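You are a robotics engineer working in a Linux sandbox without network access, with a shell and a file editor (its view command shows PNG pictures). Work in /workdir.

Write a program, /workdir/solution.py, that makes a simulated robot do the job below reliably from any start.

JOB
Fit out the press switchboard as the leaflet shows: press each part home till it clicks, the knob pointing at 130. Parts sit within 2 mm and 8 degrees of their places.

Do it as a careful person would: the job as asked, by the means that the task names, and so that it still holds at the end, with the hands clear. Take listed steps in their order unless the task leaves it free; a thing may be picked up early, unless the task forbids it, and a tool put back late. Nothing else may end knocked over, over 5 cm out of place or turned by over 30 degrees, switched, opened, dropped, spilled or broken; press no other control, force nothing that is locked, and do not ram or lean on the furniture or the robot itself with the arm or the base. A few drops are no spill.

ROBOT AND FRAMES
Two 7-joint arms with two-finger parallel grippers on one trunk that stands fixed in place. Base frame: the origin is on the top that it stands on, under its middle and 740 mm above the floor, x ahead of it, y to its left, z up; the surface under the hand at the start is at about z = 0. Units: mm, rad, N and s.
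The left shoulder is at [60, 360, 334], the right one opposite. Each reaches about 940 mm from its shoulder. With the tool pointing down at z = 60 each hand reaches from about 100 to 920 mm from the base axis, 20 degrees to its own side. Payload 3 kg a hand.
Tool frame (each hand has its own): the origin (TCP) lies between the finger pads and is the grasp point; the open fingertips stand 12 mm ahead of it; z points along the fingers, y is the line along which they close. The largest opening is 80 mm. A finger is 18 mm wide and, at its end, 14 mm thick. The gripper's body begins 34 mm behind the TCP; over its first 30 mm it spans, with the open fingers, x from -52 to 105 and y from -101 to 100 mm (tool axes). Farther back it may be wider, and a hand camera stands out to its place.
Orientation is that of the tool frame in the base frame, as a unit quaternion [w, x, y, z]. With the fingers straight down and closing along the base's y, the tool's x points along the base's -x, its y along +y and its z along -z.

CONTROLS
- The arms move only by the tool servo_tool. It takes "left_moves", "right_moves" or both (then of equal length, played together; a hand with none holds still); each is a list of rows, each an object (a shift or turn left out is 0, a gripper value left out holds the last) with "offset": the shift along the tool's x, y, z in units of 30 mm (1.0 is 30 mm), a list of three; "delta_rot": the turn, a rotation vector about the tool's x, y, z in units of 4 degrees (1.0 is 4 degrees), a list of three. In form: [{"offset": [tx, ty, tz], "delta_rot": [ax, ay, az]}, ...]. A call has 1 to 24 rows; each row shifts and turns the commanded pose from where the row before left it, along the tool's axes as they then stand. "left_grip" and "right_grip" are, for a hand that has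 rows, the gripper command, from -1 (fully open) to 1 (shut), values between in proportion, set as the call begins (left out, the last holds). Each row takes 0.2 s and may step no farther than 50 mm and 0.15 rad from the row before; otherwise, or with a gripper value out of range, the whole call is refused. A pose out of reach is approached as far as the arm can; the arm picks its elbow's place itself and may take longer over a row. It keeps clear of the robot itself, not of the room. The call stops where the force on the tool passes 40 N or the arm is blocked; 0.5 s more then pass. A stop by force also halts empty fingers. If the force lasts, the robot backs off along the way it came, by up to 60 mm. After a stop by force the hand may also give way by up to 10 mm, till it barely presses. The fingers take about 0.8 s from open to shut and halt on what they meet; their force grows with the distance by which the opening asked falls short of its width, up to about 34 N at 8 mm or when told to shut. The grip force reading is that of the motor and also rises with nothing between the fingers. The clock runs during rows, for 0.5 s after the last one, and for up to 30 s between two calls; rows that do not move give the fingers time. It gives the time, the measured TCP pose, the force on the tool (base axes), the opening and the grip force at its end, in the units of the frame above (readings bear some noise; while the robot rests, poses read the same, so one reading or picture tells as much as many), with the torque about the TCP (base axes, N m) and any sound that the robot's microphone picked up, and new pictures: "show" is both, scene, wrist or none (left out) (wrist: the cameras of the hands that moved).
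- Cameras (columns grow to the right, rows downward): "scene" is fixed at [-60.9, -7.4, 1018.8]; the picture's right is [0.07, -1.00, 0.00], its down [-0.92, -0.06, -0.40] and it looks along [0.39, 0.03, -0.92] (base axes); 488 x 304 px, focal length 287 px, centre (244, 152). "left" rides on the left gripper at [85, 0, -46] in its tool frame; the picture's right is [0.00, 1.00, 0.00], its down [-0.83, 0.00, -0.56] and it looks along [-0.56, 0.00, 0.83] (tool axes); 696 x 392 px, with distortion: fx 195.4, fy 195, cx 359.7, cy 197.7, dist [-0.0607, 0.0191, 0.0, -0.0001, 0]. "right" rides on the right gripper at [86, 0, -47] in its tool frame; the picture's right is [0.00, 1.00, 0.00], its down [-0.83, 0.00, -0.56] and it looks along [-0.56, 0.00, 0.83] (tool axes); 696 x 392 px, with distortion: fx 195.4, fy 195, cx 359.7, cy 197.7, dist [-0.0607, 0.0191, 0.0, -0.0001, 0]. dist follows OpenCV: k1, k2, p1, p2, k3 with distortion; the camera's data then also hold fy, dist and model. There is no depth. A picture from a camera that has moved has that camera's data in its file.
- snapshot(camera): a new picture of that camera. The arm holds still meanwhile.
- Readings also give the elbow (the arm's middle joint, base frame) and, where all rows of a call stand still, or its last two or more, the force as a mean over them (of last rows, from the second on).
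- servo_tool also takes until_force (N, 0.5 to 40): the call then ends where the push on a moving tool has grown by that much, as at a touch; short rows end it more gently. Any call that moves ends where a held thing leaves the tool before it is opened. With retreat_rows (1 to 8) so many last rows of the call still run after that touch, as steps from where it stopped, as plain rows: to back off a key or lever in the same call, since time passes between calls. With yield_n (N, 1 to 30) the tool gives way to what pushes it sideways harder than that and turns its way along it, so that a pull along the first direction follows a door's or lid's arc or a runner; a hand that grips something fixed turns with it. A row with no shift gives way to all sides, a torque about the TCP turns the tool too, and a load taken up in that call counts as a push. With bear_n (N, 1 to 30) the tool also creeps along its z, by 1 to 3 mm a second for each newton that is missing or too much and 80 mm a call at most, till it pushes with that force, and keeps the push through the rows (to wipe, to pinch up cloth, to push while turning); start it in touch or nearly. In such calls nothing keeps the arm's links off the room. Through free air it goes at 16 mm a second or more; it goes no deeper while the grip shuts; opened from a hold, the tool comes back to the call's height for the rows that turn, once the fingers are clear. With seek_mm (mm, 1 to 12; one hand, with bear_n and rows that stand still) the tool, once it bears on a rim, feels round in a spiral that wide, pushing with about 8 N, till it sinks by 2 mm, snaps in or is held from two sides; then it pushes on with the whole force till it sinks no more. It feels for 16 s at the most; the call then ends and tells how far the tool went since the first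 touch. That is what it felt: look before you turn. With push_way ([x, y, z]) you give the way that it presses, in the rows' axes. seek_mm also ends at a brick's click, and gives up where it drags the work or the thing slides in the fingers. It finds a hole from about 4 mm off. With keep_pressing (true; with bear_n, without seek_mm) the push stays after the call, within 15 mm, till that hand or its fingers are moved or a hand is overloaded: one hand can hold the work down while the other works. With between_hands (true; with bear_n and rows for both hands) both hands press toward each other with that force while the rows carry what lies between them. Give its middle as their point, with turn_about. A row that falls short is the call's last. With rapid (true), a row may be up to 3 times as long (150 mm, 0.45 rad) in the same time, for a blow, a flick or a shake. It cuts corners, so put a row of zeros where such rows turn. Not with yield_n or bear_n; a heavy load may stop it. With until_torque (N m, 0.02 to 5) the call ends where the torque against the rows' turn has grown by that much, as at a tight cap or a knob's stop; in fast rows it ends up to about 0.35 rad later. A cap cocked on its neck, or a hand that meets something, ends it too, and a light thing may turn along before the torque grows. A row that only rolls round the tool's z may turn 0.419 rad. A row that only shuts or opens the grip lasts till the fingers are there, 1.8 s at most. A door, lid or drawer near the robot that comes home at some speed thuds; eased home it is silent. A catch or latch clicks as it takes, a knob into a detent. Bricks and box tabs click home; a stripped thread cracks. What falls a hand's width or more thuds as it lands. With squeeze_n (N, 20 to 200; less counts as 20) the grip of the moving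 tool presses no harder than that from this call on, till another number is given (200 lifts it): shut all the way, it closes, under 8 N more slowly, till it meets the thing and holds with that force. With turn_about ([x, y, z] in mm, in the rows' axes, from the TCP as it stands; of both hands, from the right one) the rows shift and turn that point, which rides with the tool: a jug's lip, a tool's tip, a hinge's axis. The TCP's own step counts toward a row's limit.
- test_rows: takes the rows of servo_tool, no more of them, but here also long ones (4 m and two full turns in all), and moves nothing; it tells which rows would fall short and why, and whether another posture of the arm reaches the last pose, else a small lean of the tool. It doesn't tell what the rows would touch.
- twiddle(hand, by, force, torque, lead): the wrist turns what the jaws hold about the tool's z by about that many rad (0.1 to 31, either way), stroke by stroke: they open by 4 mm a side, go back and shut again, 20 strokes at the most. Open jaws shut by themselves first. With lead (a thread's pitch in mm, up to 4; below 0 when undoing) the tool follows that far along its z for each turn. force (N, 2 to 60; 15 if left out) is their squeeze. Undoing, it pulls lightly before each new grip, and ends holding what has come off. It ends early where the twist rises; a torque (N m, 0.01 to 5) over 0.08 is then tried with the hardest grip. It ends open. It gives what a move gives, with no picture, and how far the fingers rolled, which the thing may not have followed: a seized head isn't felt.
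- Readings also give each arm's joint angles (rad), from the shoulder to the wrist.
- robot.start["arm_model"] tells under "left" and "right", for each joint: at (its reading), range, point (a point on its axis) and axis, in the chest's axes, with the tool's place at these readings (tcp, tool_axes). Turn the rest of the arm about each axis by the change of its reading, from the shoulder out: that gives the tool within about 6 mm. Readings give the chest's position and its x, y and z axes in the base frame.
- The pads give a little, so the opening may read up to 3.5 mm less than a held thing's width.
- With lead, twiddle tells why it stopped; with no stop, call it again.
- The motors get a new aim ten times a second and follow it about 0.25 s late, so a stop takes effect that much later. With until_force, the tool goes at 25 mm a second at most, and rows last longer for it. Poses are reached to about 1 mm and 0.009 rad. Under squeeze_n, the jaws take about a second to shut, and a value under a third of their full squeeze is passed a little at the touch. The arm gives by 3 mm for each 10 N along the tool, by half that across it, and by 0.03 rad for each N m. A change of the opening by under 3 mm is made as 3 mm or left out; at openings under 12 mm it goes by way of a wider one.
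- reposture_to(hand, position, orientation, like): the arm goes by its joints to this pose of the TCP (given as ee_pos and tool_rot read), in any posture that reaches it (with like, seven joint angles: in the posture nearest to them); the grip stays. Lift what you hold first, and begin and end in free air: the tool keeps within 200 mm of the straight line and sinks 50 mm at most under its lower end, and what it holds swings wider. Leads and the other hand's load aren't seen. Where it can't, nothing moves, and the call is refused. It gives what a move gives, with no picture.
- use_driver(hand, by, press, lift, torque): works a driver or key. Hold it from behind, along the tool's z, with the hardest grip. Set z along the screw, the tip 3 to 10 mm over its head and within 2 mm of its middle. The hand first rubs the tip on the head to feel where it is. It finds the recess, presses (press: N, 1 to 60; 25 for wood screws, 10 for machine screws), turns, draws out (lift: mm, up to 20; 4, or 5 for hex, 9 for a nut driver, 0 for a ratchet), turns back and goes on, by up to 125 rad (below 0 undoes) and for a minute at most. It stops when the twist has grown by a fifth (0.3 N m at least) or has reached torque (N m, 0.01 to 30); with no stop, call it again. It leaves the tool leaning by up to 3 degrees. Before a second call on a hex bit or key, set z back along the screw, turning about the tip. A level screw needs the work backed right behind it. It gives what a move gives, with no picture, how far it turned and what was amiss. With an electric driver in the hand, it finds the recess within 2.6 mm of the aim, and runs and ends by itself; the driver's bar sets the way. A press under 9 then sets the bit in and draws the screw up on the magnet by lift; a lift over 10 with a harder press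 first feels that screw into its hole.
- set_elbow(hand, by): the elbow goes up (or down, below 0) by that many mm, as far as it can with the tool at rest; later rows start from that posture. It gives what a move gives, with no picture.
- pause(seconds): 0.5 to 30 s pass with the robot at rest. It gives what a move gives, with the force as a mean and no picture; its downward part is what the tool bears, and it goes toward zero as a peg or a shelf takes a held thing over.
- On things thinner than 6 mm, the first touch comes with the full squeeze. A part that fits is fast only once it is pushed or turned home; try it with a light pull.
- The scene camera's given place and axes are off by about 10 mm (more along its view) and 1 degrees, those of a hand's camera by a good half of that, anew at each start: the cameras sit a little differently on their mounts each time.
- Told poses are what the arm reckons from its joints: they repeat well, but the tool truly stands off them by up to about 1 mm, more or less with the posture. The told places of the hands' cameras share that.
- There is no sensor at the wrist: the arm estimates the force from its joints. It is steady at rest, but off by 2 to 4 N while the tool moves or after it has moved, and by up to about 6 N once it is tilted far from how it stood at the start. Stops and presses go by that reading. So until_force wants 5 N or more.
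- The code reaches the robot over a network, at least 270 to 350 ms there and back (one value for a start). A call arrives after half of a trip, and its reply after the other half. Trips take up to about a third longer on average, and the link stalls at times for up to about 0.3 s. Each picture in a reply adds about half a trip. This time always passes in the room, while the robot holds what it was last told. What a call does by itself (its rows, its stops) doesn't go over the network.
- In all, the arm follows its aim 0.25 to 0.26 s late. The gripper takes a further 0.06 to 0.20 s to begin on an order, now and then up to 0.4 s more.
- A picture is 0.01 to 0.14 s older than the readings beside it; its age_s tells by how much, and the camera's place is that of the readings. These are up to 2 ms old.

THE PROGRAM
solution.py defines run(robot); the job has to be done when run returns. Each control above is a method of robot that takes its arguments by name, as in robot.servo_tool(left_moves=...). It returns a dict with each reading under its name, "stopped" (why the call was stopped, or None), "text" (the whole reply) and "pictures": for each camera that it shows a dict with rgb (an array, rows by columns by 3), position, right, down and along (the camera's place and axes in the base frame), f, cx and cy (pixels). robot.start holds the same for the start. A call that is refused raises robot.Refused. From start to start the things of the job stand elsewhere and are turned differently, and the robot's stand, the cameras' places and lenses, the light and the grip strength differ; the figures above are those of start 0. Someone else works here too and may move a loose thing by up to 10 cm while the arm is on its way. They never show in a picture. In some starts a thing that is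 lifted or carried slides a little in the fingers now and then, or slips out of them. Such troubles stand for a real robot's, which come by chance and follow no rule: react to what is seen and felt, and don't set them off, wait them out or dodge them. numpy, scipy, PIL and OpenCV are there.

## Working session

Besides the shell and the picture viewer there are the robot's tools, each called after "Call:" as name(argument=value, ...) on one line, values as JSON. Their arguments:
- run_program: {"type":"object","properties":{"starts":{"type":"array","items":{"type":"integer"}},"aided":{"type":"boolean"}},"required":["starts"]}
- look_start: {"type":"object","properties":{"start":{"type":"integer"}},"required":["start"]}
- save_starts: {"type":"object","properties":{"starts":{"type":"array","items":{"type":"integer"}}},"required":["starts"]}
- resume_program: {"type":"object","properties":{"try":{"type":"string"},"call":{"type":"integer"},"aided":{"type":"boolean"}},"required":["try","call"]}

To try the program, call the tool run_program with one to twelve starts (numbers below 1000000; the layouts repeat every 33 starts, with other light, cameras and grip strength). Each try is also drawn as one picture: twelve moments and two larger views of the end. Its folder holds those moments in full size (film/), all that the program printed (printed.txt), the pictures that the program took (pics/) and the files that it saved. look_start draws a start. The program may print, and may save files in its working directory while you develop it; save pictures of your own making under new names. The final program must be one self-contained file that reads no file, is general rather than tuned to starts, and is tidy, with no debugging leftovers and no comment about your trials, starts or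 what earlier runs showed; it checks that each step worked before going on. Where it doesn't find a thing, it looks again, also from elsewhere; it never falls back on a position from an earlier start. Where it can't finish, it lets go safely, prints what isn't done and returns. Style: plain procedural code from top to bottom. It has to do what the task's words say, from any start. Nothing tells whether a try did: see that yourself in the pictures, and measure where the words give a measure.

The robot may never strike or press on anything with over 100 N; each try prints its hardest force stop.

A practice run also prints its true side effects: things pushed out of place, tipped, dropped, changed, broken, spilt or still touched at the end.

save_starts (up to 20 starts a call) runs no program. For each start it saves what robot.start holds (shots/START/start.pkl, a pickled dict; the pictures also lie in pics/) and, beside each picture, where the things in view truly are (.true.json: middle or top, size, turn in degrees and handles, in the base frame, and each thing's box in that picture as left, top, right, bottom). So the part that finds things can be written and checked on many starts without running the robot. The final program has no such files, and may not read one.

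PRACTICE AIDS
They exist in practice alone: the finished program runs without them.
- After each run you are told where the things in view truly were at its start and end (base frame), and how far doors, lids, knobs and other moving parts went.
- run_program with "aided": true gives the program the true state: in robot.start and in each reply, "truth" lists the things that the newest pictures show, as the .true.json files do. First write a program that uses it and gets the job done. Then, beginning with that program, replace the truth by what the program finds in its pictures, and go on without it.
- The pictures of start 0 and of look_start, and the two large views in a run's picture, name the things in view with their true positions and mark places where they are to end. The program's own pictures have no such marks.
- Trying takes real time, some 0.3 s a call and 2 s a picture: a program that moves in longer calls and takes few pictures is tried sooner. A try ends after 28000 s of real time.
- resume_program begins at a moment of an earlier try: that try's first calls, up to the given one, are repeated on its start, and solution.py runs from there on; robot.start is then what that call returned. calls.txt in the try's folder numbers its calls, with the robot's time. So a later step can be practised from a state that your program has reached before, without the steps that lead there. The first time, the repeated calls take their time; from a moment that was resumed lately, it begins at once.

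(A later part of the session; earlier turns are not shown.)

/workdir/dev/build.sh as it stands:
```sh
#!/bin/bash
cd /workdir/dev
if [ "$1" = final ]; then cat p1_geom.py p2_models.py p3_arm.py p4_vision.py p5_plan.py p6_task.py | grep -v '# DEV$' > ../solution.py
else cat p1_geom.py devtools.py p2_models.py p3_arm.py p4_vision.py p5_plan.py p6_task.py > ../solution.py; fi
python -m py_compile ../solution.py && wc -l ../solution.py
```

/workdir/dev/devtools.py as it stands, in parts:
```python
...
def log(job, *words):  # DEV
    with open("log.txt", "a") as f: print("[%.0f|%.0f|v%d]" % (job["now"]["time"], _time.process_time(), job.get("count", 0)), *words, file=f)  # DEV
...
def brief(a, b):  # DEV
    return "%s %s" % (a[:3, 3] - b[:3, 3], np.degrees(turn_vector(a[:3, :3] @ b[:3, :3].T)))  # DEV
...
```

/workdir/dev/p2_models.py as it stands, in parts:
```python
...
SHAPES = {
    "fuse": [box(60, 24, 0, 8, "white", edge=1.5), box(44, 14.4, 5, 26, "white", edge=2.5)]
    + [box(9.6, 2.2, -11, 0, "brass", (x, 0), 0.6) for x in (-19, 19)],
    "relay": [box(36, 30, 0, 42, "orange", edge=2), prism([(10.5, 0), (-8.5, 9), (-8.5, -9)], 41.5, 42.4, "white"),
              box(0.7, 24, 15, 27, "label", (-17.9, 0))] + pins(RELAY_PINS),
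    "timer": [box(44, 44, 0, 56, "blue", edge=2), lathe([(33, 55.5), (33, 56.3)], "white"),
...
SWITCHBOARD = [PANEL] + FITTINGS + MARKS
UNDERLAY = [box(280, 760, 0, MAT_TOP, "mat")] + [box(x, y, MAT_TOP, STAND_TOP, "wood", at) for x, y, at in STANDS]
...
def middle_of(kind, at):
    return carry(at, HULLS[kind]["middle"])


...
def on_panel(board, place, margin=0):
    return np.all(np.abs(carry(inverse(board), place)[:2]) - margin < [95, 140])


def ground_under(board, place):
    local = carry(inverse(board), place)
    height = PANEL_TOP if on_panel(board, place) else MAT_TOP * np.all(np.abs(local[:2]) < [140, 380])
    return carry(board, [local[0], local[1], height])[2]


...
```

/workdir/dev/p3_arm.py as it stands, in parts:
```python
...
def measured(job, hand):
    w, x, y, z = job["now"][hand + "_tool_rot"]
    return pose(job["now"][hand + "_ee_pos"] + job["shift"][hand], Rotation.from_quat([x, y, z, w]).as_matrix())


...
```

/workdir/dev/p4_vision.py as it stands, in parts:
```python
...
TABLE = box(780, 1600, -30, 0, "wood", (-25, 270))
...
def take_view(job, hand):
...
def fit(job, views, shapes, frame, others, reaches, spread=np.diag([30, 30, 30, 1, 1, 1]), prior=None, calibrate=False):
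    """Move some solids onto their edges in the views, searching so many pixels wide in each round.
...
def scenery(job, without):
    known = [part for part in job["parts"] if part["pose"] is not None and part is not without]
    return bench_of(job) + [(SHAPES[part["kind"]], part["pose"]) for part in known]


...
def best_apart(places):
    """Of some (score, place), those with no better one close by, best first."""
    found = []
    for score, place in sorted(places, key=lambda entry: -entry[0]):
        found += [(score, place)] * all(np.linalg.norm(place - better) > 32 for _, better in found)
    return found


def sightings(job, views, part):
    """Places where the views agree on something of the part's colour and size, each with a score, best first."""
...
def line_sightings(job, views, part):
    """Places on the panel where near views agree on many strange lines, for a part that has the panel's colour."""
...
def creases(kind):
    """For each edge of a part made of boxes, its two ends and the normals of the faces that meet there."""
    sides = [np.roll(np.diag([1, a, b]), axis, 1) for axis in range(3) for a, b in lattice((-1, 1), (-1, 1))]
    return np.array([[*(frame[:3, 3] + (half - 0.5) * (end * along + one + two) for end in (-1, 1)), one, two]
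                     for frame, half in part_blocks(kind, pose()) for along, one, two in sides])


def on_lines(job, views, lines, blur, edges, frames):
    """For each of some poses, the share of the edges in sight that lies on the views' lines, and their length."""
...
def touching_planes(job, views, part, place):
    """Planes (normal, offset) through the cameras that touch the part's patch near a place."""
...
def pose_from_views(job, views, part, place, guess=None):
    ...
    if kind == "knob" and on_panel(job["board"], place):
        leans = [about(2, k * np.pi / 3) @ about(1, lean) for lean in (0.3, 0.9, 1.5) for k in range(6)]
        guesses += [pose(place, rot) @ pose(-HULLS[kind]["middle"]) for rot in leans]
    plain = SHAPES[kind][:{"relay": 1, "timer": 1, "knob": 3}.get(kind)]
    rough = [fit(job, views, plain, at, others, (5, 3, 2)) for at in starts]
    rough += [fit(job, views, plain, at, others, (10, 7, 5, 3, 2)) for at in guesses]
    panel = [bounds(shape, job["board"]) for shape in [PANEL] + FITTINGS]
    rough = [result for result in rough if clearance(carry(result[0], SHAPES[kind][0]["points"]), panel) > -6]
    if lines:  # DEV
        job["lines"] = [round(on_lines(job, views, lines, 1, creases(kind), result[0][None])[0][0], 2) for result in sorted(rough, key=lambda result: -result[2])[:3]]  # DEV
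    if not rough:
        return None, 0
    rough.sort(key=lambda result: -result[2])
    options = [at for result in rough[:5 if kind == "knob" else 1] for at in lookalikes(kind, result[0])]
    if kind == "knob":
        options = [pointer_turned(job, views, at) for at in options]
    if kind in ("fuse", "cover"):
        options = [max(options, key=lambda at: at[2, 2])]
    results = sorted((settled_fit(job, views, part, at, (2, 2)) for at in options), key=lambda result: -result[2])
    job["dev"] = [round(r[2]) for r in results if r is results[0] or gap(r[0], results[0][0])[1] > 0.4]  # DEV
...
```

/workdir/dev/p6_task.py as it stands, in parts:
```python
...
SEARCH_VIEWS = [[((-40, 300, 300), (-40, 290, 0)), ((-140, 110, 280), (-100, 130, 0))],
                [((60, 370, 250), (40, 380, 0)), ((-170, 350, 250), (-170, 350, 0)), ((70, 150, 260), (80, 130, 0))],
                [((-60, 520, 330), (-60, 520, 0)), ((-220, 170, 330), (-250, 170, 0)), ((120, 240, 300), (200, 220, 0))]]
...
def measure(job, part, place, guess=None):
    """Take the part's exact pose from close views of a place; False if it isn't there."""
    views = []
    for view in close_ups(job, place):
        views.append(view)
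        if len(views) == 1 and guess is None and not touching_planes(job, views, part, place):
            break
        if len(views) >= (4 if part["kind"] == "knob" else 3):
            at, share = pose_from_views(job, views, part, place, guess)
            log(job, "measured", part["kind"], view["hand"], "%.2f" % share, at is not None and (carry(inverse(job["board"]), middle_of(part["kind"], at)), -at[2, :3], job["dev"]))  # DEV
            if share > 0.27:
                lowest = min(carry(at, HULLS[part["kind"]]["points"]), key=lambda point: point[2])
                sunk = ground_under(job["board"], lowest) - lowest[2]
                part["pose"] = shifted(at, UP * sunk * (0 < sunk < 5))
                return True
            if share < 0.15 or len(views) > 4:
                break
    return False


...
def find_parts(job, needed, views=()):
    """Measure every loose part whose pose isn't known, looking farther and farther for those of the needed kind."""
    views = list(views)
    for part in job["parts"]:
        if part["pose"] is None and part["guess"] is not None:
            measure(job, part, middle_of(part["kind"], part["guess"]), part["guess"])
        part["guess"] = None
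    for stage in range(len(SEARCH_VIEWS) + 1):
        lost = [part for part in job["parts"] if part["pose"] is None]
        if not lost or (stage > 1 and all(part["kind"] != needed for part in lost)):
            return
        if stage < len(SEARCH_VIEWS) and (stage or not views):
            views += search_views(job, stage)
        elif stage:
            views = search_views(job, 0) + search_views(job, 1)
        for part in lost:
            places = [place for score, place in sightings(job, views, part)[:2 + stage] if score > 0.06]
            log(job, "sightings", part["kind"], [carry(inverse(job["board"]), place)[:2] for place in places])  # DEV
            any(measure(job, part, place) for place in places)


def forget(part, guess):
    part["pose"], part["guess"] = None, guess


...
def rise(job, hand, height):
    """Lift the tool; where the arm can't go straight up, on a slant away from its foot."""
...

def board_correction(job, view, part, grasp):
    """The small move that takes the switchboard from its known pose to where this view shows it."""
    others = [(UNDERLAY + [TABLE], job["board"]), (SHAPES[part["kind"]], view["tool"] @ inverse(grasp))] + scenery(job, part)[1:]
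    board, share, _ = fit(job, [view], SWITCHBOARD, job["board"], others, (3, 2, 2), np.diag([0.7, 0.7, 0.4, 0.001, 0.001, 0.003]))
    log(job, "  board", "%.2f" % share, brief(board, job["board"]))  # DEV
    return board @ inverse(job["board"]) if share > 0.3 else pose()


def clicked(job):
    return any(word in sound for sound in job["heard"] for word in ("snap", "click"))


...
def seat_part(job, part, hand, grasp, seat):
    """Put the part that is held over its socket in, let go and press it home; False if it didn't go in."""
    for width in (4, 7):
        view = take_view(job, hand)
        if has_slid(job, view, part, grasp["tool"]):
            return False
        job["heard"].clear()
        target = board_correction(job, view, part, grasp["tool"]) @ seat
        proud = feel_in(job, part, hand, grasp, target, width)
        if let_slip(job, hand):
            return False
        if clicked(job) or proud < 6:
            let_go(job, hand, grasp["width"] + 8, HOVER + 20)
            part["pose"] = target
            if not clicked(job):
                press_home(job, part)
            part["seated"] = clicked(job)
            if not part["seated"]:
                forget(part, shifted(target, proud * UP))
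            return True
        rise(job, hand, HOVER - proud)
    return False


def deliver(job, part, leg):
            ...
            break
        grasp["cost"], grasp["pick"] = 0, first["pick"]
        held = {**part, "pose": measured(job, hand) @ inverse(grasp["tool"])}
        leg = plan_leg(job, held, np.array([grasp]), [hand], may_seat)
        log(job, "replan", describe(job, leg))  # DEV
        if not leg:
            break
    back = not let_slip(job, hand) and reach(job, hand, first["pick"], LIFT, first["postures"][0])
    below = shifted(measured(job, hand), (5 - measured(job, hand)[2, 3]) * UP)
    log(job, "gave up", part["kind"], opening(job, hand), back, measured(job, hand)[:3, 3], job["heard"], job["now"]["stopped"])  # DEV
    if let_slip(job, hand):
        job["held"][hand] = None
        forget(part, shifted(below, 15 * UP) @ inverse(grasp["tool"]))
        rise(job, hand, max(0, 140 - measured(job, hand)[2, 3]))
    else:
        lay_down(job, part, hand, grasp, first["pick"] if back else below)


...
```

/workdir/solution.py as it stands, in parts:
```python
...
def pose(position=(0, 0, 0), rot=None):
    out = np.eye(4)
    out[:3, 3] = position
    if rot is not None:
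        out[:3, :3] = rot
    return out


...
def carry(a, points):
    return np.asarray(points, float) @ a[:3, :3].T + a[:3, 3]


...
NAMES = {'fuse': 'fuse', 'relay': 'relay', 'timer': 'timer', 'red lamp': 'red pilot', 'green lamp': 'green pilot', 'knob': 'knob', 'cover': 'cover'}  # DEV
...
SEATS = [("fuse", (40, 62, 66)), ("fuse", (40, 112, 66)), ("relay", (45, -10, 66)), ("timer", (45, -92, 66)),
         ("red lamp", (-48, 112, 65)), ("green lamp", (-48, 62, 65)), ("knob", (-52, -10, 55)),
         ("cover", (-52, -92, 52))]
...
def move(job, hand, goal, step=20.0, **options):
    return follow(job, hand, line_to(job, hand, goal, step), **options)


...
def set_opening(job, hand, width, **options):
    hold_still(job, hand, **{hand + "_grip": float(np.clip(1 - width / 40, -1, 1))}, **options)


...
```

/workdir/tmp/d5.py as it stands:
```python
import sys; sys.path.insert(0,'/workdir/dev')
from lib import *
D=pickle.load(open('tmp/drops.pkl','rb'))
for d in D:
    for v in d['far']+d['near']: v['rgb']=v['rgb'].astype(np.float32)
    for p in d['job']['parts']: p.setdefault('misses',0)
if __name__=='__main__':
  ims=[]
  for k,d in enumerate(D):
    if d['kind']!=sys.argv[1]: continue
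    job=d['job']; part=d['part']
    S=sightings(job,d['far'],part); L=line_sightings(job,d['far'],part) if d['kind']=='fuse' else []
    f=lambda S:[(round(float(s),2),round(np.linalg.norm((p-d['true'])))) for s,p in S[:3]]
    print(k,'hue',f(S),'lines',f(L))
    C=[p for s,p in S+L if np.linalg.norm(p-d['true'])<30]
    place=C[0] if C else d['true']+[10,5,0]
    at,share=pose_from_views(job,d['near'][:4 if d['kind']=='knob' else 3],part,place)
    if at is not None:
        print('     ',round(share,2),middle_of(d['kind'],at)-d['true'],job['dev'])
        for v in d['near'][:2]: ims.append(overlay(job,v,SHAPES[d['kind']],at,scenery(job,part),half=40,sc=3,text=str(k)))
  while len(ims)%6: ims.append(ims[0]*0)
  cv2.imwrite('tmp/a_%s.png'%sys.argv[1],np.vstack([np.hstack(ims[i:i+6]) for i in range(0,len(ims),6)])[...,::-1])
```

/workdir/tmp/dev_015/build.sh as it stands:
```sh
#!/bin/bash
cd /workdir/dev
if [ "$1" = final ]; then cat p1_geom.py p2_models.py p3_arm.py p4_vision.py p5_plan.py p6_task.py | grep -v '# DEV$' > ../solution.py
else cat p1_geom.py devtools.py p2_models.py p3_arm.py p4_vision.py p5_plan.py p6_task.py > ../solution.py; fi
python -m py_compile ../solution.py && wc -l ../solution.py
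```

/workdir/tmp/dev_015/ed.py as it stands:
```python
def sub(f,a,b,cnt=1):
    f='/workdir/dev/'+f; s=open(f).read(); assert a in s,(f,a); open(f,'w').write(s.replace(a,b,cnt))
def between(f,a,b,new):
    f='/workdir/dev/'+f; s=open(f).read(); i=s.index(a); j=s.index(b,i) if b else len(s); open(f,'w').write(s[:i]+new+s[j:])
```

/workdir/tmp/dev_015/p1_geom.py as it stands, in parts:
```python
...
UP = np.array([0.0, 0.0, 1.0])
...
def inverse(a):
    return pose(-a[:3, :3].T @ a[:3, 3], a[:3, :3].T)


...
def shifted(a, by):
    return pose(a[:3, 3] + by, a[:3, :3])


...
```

```bash
cd /workdir/dev; cat > /tmp/e1.py <<'E'
from ed import *
between('p4_vision.py','''    if lines:  # DEV''','''    if not rough:''','''    if lines:
        rough = [result for result in rough if not on_panel(job["board"], middle_of(kind, result[0]))
                 or on_lines(job, views, lines, 1, creases(kind), result[0][None])[0] > 0.095]
''')
sub('p6_task.py','''((70, 150, 260), (80, 130, 0))],''','''((70, 150, 260), (80, 130, 0)),
                 ((-50, 70, 270), (-10, 50, 60))],''')
sub('p6_task.py','''        if len(views) == 1 and guess is None and not touching_planes(job, views, part, place):
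''','''        coloured = part["kind"] != "fuse" or not on_panel(job["board"], place)
        if len(views) == 1 and guess is None and coloured and not touching_planes(job, views, part, place):
''')
sub('p6_task.py','''            places = [place for score, place in sightings(job, views, part)[:2 + stage] if score > 0.06]
''','''            seen = sightings(job, views, part) + (line_sightings(job, views, part) if stage and part["kind"] == "fuse" else [])
            places = [place for score, place in best_apart(seen)[:2 + stage] if score > 0.06]
''')
sub('p6_task.py','''    below = shifted(measured(job, hand), (5 - measured(job, hand)[2, 3]) * UP)
''','''    here = measured(job, hand)
    below = shifted(here, (ground_under(job["board"], here[:3, 3]) - here[2, 3]) * UP)
''')
sub('p6_task.py','''        forget(part, shifted(below, 15 * UP) @ inverse(grasp["tool"]))
        rise(job, hand, max(0, 140 - measured(job, hand)[2, 3]))''','''        forget(part, shifted(below, 12 * UP) @ inverse(grasp["tool"]))
        rise(job, hand, max(0, 140 - here[2, 3]))''')
between('p6_task.py','def board_correction','def clicked','''def board_in(job, view, part, grasp):
    """The switchboard's pose as a view shows it; if it has been shifted on the bench, that is taken over."""
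    known = job["board"]
    others = [(UNDERLAY + [TABLE], known), (SHAPES[part["kind"]], view["tool"] @ inverse(grasp))] + scenery(job, part)[1:]
    near = fit(job, [view], SWITCHBOARD, known, others, (3, 2, 2), np.diag([0.7, 0.7, 0.4, 0.001, 0.001, 0.003]))
    far = fit(job, [view], SWITCHBOARD, known, others, (20, 14, 10, 7, 5, 3, 2), np.diag([20, 20, 0.3, 0.001, 0.001, 0.1]))
    log(job, "  board", "%.2f" % near[1], brief(near[0], known), "far %.2f" % far[1], brief(far[0], known), "MOVED" * bool(far[1] > max(0.3, near[1] + 0.1)))  # DEV
    if far[1] > max(0.3, near[1] + 0.1):
        job["board"] = far[0]
        for thing in job["parts"]:
            thing["pose"] = far[0] @ inverse(known) @ thing["pose"] if thing["seated"] else thing["pose"]
        return far[0]
    return near[0] if near[1] > 0.3 else known


''')
sub('p6_task.py','''    for width in (4, 7):
        view = take_view(job, hand)''','''    seat = inverse(job["board"]) @ seat
    for width in (4, 7):
        view = take_view(job, hand)''')
sub('p6_task.py','''board_correction(job, view, part, grasp["tool"]) @ seat''','''board_in(job, view, part, grasp["tool"]) @ seat''')
E
PYTHONPATH=. python /tmp/e1.py; ./build.sh; cd ..; cat dev/p3_arm.py | sed -n '150,390p'
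```

```text
2056 ../solution.py
        if later is not None:
            change = np.abs(q[:, None] - later[None]).max(2)
            onward = np.where(change < 0.7, costs + np.maximum(0, change - 0.3) * 3, np.inf)
            own = np.maximum(own, onward.min(1, initial=np.inf))
        costs, later = own[np.isfinite(own)], q[np.isfinite(own)]
        if not len(later):
            break
    return later, costs


def best_posture(hand, tools, blocks, near=PARKED, pull=0.25):
    """The easiest of those postures, drawn toward a given one, and its cost; None if there is none."""
    q, costs = rated_postures(hand, tools, blocks)
    costs = costs + pull * np.linalg.norm(q - near, axis=1)
    return (q[costs.argmin()], costs.min()) if len(q) else (None, np.inf)


# ---------------------------------------------------------------- moving

def measured(job, hand):
    w, x, y, z = job["now"][hand + "_tool_rot"]
    return pose(job["now"][hand + "_ee_pos"] + job["shift"][hand], Rotation.from_quat([x, y, z, w]).as_matrix())


def opening(job, hand):
    return job["now"][hand + "_gripper_width"]


def let_slip(job, hand):
    """Whether a part that the hand had taken has left it."""
    return bool(job["held"][hand]) and opening(job, hand) < 0.3 * job["held"][hand]


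def note_reply(job, hand, reply, aim):
    """Keep a reply and the pose that the hand is now told to hold; True if it got there."""
    job["now"] = reply
    if reply.get("heard"):
        job["heard"].append(str(reply["heard"]))
        log(job, "    heard", reply["heard"], __import__("sys")._getframe(2).f_code.co_name, __import__("sys")._getframe(3).f_code.co_name)  # DEV
    distance, angle = gap(aim, measured(job, hand))
    arrived = not reply["stopped"] and distance < 4 and angle < 0.04
    job["aim"][hand] = aim if arrived else measured(job, hand)
    return arrived


def rows_through(job, hand, tools):
    steps = [inverse(a) @ b for a, b in zip([job["aim"][hand], *tools], tools)]
    return {hand + "_moves": [{"offset": (step[:3, 3] / 30).tolist(),
                               "delta_rot": (np.degrees(turn_vector(step[:3, :3])) / 4).tolist()} for step in steps]}


def line_to(job, hand, goal, step):
    """Poses on the straight line from the tool's to a goal, about step mm apart."""
    start = job["aim"][hand]
    distance, angle = gap(start, goal)
    count = int(np.clip(np.ceil(max(distance / step, angle / 0.1)), 1, 24))
    change = np.append(goal[:3, 3] - start[:3, 3], turn_vector(goal[:3, :3] @ start[:3, :3].T))
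    return [nudged(start, change * (k + 1) / count, start[:3, 3]) for k in range(count)]


def follow(job, hand, tools, **options):
    """Take the tool through some poses, one a row; True if it got to the last."""
    return note_reply(job, hand, job["robot"].servo_tool(**rows_through(job, hand, tools), **options), tools[-1])


def move(job, hand, goal, step=20.0, **options):
    return follow(job, hand, line_to(job, hand, goal, step), **options)


def in_reach(job, hand, goal):
    """Whether the arm itself reckons that it can go straight to a goal."""
    reply = job["robot"].test_rows(**rows_through(job, hand, line_to(job, hand, goal, 10)))
    if "fall short" in reply["text"]: log(job, "out of reach", hand, np.round(joints_of(job, hand), 2).tolist(), goal[:3, 3], reply["text"][:150])  # DEV
    return "fall short" not in reply["text"]


def hold_still(job, hand, rows=1, **options):
    return note_reply(job, hand, job["robot"].servo_tool(**{hand + "_moves": [{}] * rows}, **options), job["aim"][hand])


def set_opening(job, hand, width, **options):
    hold_still(job, hand, **{hand + "_grip": float(np.clip(1 - width / 40, -1, 1))}, **options)


def ways_free(job, hand, starts, ends, blocks):
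    """Which straight ways through the joints keep clear, or as clear as their ends let them.

    A held part also stays low and over the bench.
    """
    share = np.linspace(0, 1, int(np.abs(ends - starts).max() / 0.09) + 3)
    q = (starts[:, None] * (1 - share[:, None]) + ends[:, None] * share[:, None]).reshape(-1, 7)
    rooms = list(room_left(hand, q, blocks, joints_of(job, other(hand))))
    if job["held"][hand]:
        place, rot = link_frames(hand, q)[-1]
        on_board = carry(inverse(job["board"]), place)
        rooms += [clearance((place + rot[:, :, 2] * 10)[:, None], blocks, 40.0),
                  np.minimum(on_board - [-330, -480, 0], [300, 700, 450] - on_board).min(1)]
    free, slope = np.ones(len(starts), bool), 20 * np.maximum(np.abs(ends - starts).max(1, keepdims=True) - 0.5, 0)
    for room, wanted in zip(rooms, (30, 18, 15, 0)):
        room = room.reshape(len(starts), -1)
        easing = np.minimum(room[:, :1] + slope * share, room[:, -1:] + slope * (1 - share)) - 4
        free &= np.all(room >= np.minimum(wanted, easing), axis=1)
    return free


def shortened(job, hand, path, blocks):
    """A row of postures without those that can be left out; the first is dropped too."""
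    if len(path) < 2:
        return []
    free = ways_free(job, hand, np.tile(path[0], (len(path) - 1, 1)), np.array(path[1:]), blocks)
    farthest = np.nonzero(free)[0].max(initial=0) + 1
    return [path[farthest]] + shortened(job, hand, path[farthest:], blocks)


def find_path(job, hand, start, goal, blocks):
    """Postures to go through, the goal last, found by growing trees from both ends; None if there is no way."""
    random, trees = np.random.default_rng(0), ([[start]], [[goal]])
    easy, tried = np.array([0, -0.1, 0, 2.0, 0, 1.1, 0]), set()
    for spread in np.linspace(0.1, 0.7, 10):
        pairs = sorted(set(itertools.product(*(range(len(tree)) for tree in trees))) - tried,
                       key=lambda pair: np.linalg.norm(trees[0][pair[0]][-1] - trees[1][pair[1]][-1]))[:40]
        tried.update(pairs)
        joined = [trees[0][i] + trees[1][j][::-1] for i, j in pairs]
        ends = np.array([(trees[0][i][-1], trees[1][j][-1]) for i, j in pairs]).reshape(-1, 2, 7)
        free = ways_free(job, hand, ends[:, 0], ends[:, 1], blocks) if pairs else []
        if np.any(free):
            path = min(itertools.compress(joined, free), key=lambda p: np.linalg.norm(np.diff(p, axis=0), axis=1).sum())
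            return shortened(job, hand, path, blocks)
        for tree in trees:
            share, lift = random.uniform(0, 1, (2, 50, 1))
            via = start * (1 - share) + goal * share
            via += (easy - via) * lift * [0.3, 1, 0.6, 1, 0.6, 1, 0] + random.normal(0, spread, via.shape)
            tips = np.array([branch[-1] for branch in tree])
            distances, nearest = cKDTree(tips).query(via)
            via = tips[nearest] + (via - tips[nearest]) * np.minimum(1, 1.2 / distances)[:, None]
            via = np.clip(via, JOINT_LOW + 0.15, JOINT_HIGH - 0.15)
            to_room, to_robot = room_left(hand, via, blocks, joints_of(job, other(hand)))
            good = (to_room > 35) & (to_robot > 20) & ways_free(job, hand, tips[nearest], via, blocks)
            tree += [tree[k] + [q] for k, q in zip(nearest[good], via[good])]
    return None


def level_path(job, hand, start, goal, blocks):
    """Postures, the goal last, that carry the tool low and in short steps round the arm's foot; None if there are none."""
    ends, rots = link_frames(hand, np.array([start, goal]))[-1]
    count = int(max(np.linalg.norm(ends[1] - ends[0]) / 110, np.abs(goal - start).max() / 0.55)) + 2
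    first, last = (ends - SHOULDER[hand]) @ [1, 1j, 0]
    for lift, (bulge, droop) in itertools.product((15, 35, 60, 90, 130), ((0, 0), (0.25, 0), (0.25, 0.6))):
        paths, costs = start[None, None], np.zeros(1)
        for share in np.arange(1, count) / count:
            place = first * (last / first) ** share * (1 + bulge * np.sin(np.pi * share))
            place = SHOULDER[hand] * [1, 1, 0] + [place.real, place.imag, ends[:, 2].max() + lift]
            rot = tool_pose(hand, start + (goal - start) * share)[:3, :3]
            ahead = rots[0, :, 2] * (1 - share) + rots[1, :, 2] * share - droop * UP
            options = postures(hand, pose(place, Rotation.align_vectors([ahead], [rot[:, 2]])[0].as_matrix() @ rot))
            to_room, to_robot = room_left(hand, options, blocks, PARKED) if len(options) else (0, 0)
            options = options[(to_room > 25) & (to_robot > 15)].reshape(-1, 7)
            if not len(options):
                break
            totals = costs + ((options[:, None] - paths[:, -1]) ** 2).sum(2)
            paths, costs = np.concatenate([paths[totals.argmin(1)], options[:, None]], 1), totals.min(1)
        else:
            path = np.vstack([paths[(costs + ((paths[:, -1] - goal) ** 2).sum(1)).argmin()], goal])
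            if np.abs(np.diff(path, axis=0)).max() < 1.9 and ways_free(job, hand, path[:-1], path[1:], blocks).all():
                return list(path[1:])
    return None


def glide(job, hand, joints, tool):
    """The tool's way of a move by the joints, gone in rows; given up where the elbow comes near something."""
    start = joints_of(job, hand)
    postures_on_way = np.linspace(start, joints, int(np.abs(joints - start) @ [20, 20, 15, 15, 8, 8, 8]) + 2)[1:]
    tools = [tool_pose(hand, q) for q in postures_on_way[:-1]] + [tool]
    for first in range(0, len(tools), 12):
        arrived = follow(job, hand, tools[first:first + 12])
        if not arrived or room_left(hand, joints_of(job, hand), obstacles(job), PARKED, links=5)[0] < 20:
            log(job, "glide failed", hand, job["now"]["stopped"], brief(measured(job, hand), tools[min(first + 11, len(tools) - 1)]))  # DEV
            return False
    return True


def swing(job, hand, joints, tool):
    """One move by the joints, halved while the tool would stray far from a straight line."""
    start = joints_of(job, hand)
    places = link_frames(hand, np.linspace(start, joints, 9))[-1][0]
    stray = np.linalg.norm(places - np.linspace(places[0], places[-1], 9), axis=1).max()
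    if stray > 150 or places[:, 2].min() < min(places[0, 2], places[-1, 2]) - 35:
        middle = (start + joints) / 2
        if not swing(job, hand, middle, tool_pose(hand, middle)):
            return False
    x, y, z, w = Rotation.from_matrix(tool[:3, :3]).as_quat().tolist()
    try:
        reply = job["robot"].reposture_to(hand=hand, position=(tool[:3, 3] - job["shift"][hand]).tolist(),
                                          orientation=[w, x, y, z], like=joints.tolist())
    except job["robot"].Refused:
        log(job, "refused", hand, np.round(start, 2).tolist(), np.round(joints, 2).tolist(), __import__("sys").exc_info()[1])  # DEV
        return glide(job, hand, joints, tool)
    if reply["stopped"]:  # DEV
        log(job, "swing stopped", hand, np.round(joints, 2), reply[hand + "_joint angles"], reply["stopped"])  # DEV
    return note_reply(job, hand, reply, tool)


def travel(job, hand, joints, tool=None):
    """Bring the arm to a posture through free air, the other arm parked first; True if it got there."""
    if joints is not PARKED and np.abs(joints_of(job, other(hand)) - PARKED).max() > 0.4:
        travel(job, other(hand), PARKED)
    way = job, hand, joints_of(job, hand), joints, airspace(job)
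    path = job["held"][hand] and level_path(*way) or find_path(*way)
    if job["held"][hand]: log(job, "  carry", level_path(*way) is not None, path and [tool_pose(hand, q)[:3, 3].round().tolist() for q in path])  # DEV
    if path is None:
        log(job, "no path", hand, np.round(joints_of(job, hand), 2).tolist(), np.round(joints, 2).tolist())  # DEV
        return False
    tools = [tool_pose(hand, q) for q in path[:-1]] + [tool_pose(hand, joints) if tool is None else tool]
    for q, at in zip(path, tools):
        before = joints_of(job, hand)
        if not swing(job, hand, q, at):
            if job["now"]["stopped"] and not let_slip(job, hand):
                swing(job, hand, before, tool_pose(hand, before))
            return False
    return True


def viewpoints(job, hand, eye, target, blocks):
    """Ways to hold the camera at eye with the target in view and clear of the fingers, the easiest first."""
    ahead = unit(np.asarray(target, float) - eye)
    base = unit(np.cross(ahead, [0.3, 1, 0.1]))
    found = []
    for roll in np.arange(12) * np.pi / 6:
        right = turn(ahead * roll) @ base
        for nod in (0.05, 0.4):
            camera = pose(eye, np.column_stack([right, np.cross(ahead, right), ahead]) @ about(0, -nod))
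            tool = camera @ inverse(CAMERA)
            tool[:3, :3] = turn(turn_vector(tool[:3, :3]))
            hand_balls = LINK_BALLS[-1]
            if clearance(carry(tool, hand_balls[:, :3]), blocks, hand_balls[:, 3]) < 22:
                continue
            joints, cost = best_posture(hand, [tool], blocks, joints_of(job, hand))
            if joints is not None:
                found.append((cost + nod, joints, tool))
    return sorted(found, key=lambda way: way[0])
```

```bash
cd /workdir; cat > tmp/drop2.py <<'E'

real_seat = seat_part
def seat_part(job, part, hand, grasp, seat):
    if "rng" not in job:
        job["rng"] = np.random.default_rng(int(abs(job["robot"].start["left_ee_pos"][0]) * 10))
        job["drop"] = list(job["rng"].choice([k for k, _ in SEATS], 3, replace=False))
    rng = job["rng"]
    if part["kind"] not in job["drop"]:
        return real_seat(job, part, hand, grasp, seat)
    job["drop"].remove(part["kind"])
    rise(job, hand, 60)
    place = job["aim"][hand][:3, 3] + [rng.uniform(-50, 30), rng.uniform(-50, 50), 0]
    move(job, hand, pose(place, job["aim"][hand][:3, :3]), 15, until_force=15)
    set_opening(job, hand, 80)
    set_opening(job, hand, 0)
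    truth = job["robot"].snapshot(camera=hand)["truth"]
    log(job, "DROP", part["kind"], [carry(inverse(job["board"]), np.array(t["centre"], float)) for t in truth if NAMES[part["kind"]] in t["name"]])
    return False
E
dev/build.sh; cat tmp/drop2.py >> solution.py; cat dev/sum.py
```

```text
2056 ../solution.py
"""sum.py NNN: short account of the unusual events in a batch of runs"""
import sys,glob,re
pat=sys.argv[2] if len(sys.argv)>2 else r"gave up|SLID|replan|no path|glide failed|swing stopped|passed its limit|'none'|plans \w+( lamp)? \[\]|clearing|pushing|left the tool|Traceback|stuck"
for f in sorted(glob.glob('/workdir/runs/%s_*/log.txt'%sys.argv[1]),key=lambda f:int(re.search(r'start(\d+)',f).group(1))):
    L=open(f).read().splitlines()
    print('==',f.split('/')[-2],'picks',sum('lifted' in l for l in L),'inserts',sum('at lead' in l for l in L),'presses',sum('pressed' in l for l in L),'refused',sum('refused' in l for l in L),L[-1].split(']')[0]+']',open(f.replace('log.txt','printed.txt')).read().strip()[-70:])
    for l in [l for l in L if re.search(pat,l)][:12]: print('   ',' '.join(l.replace('array(','').split())[:170])
```

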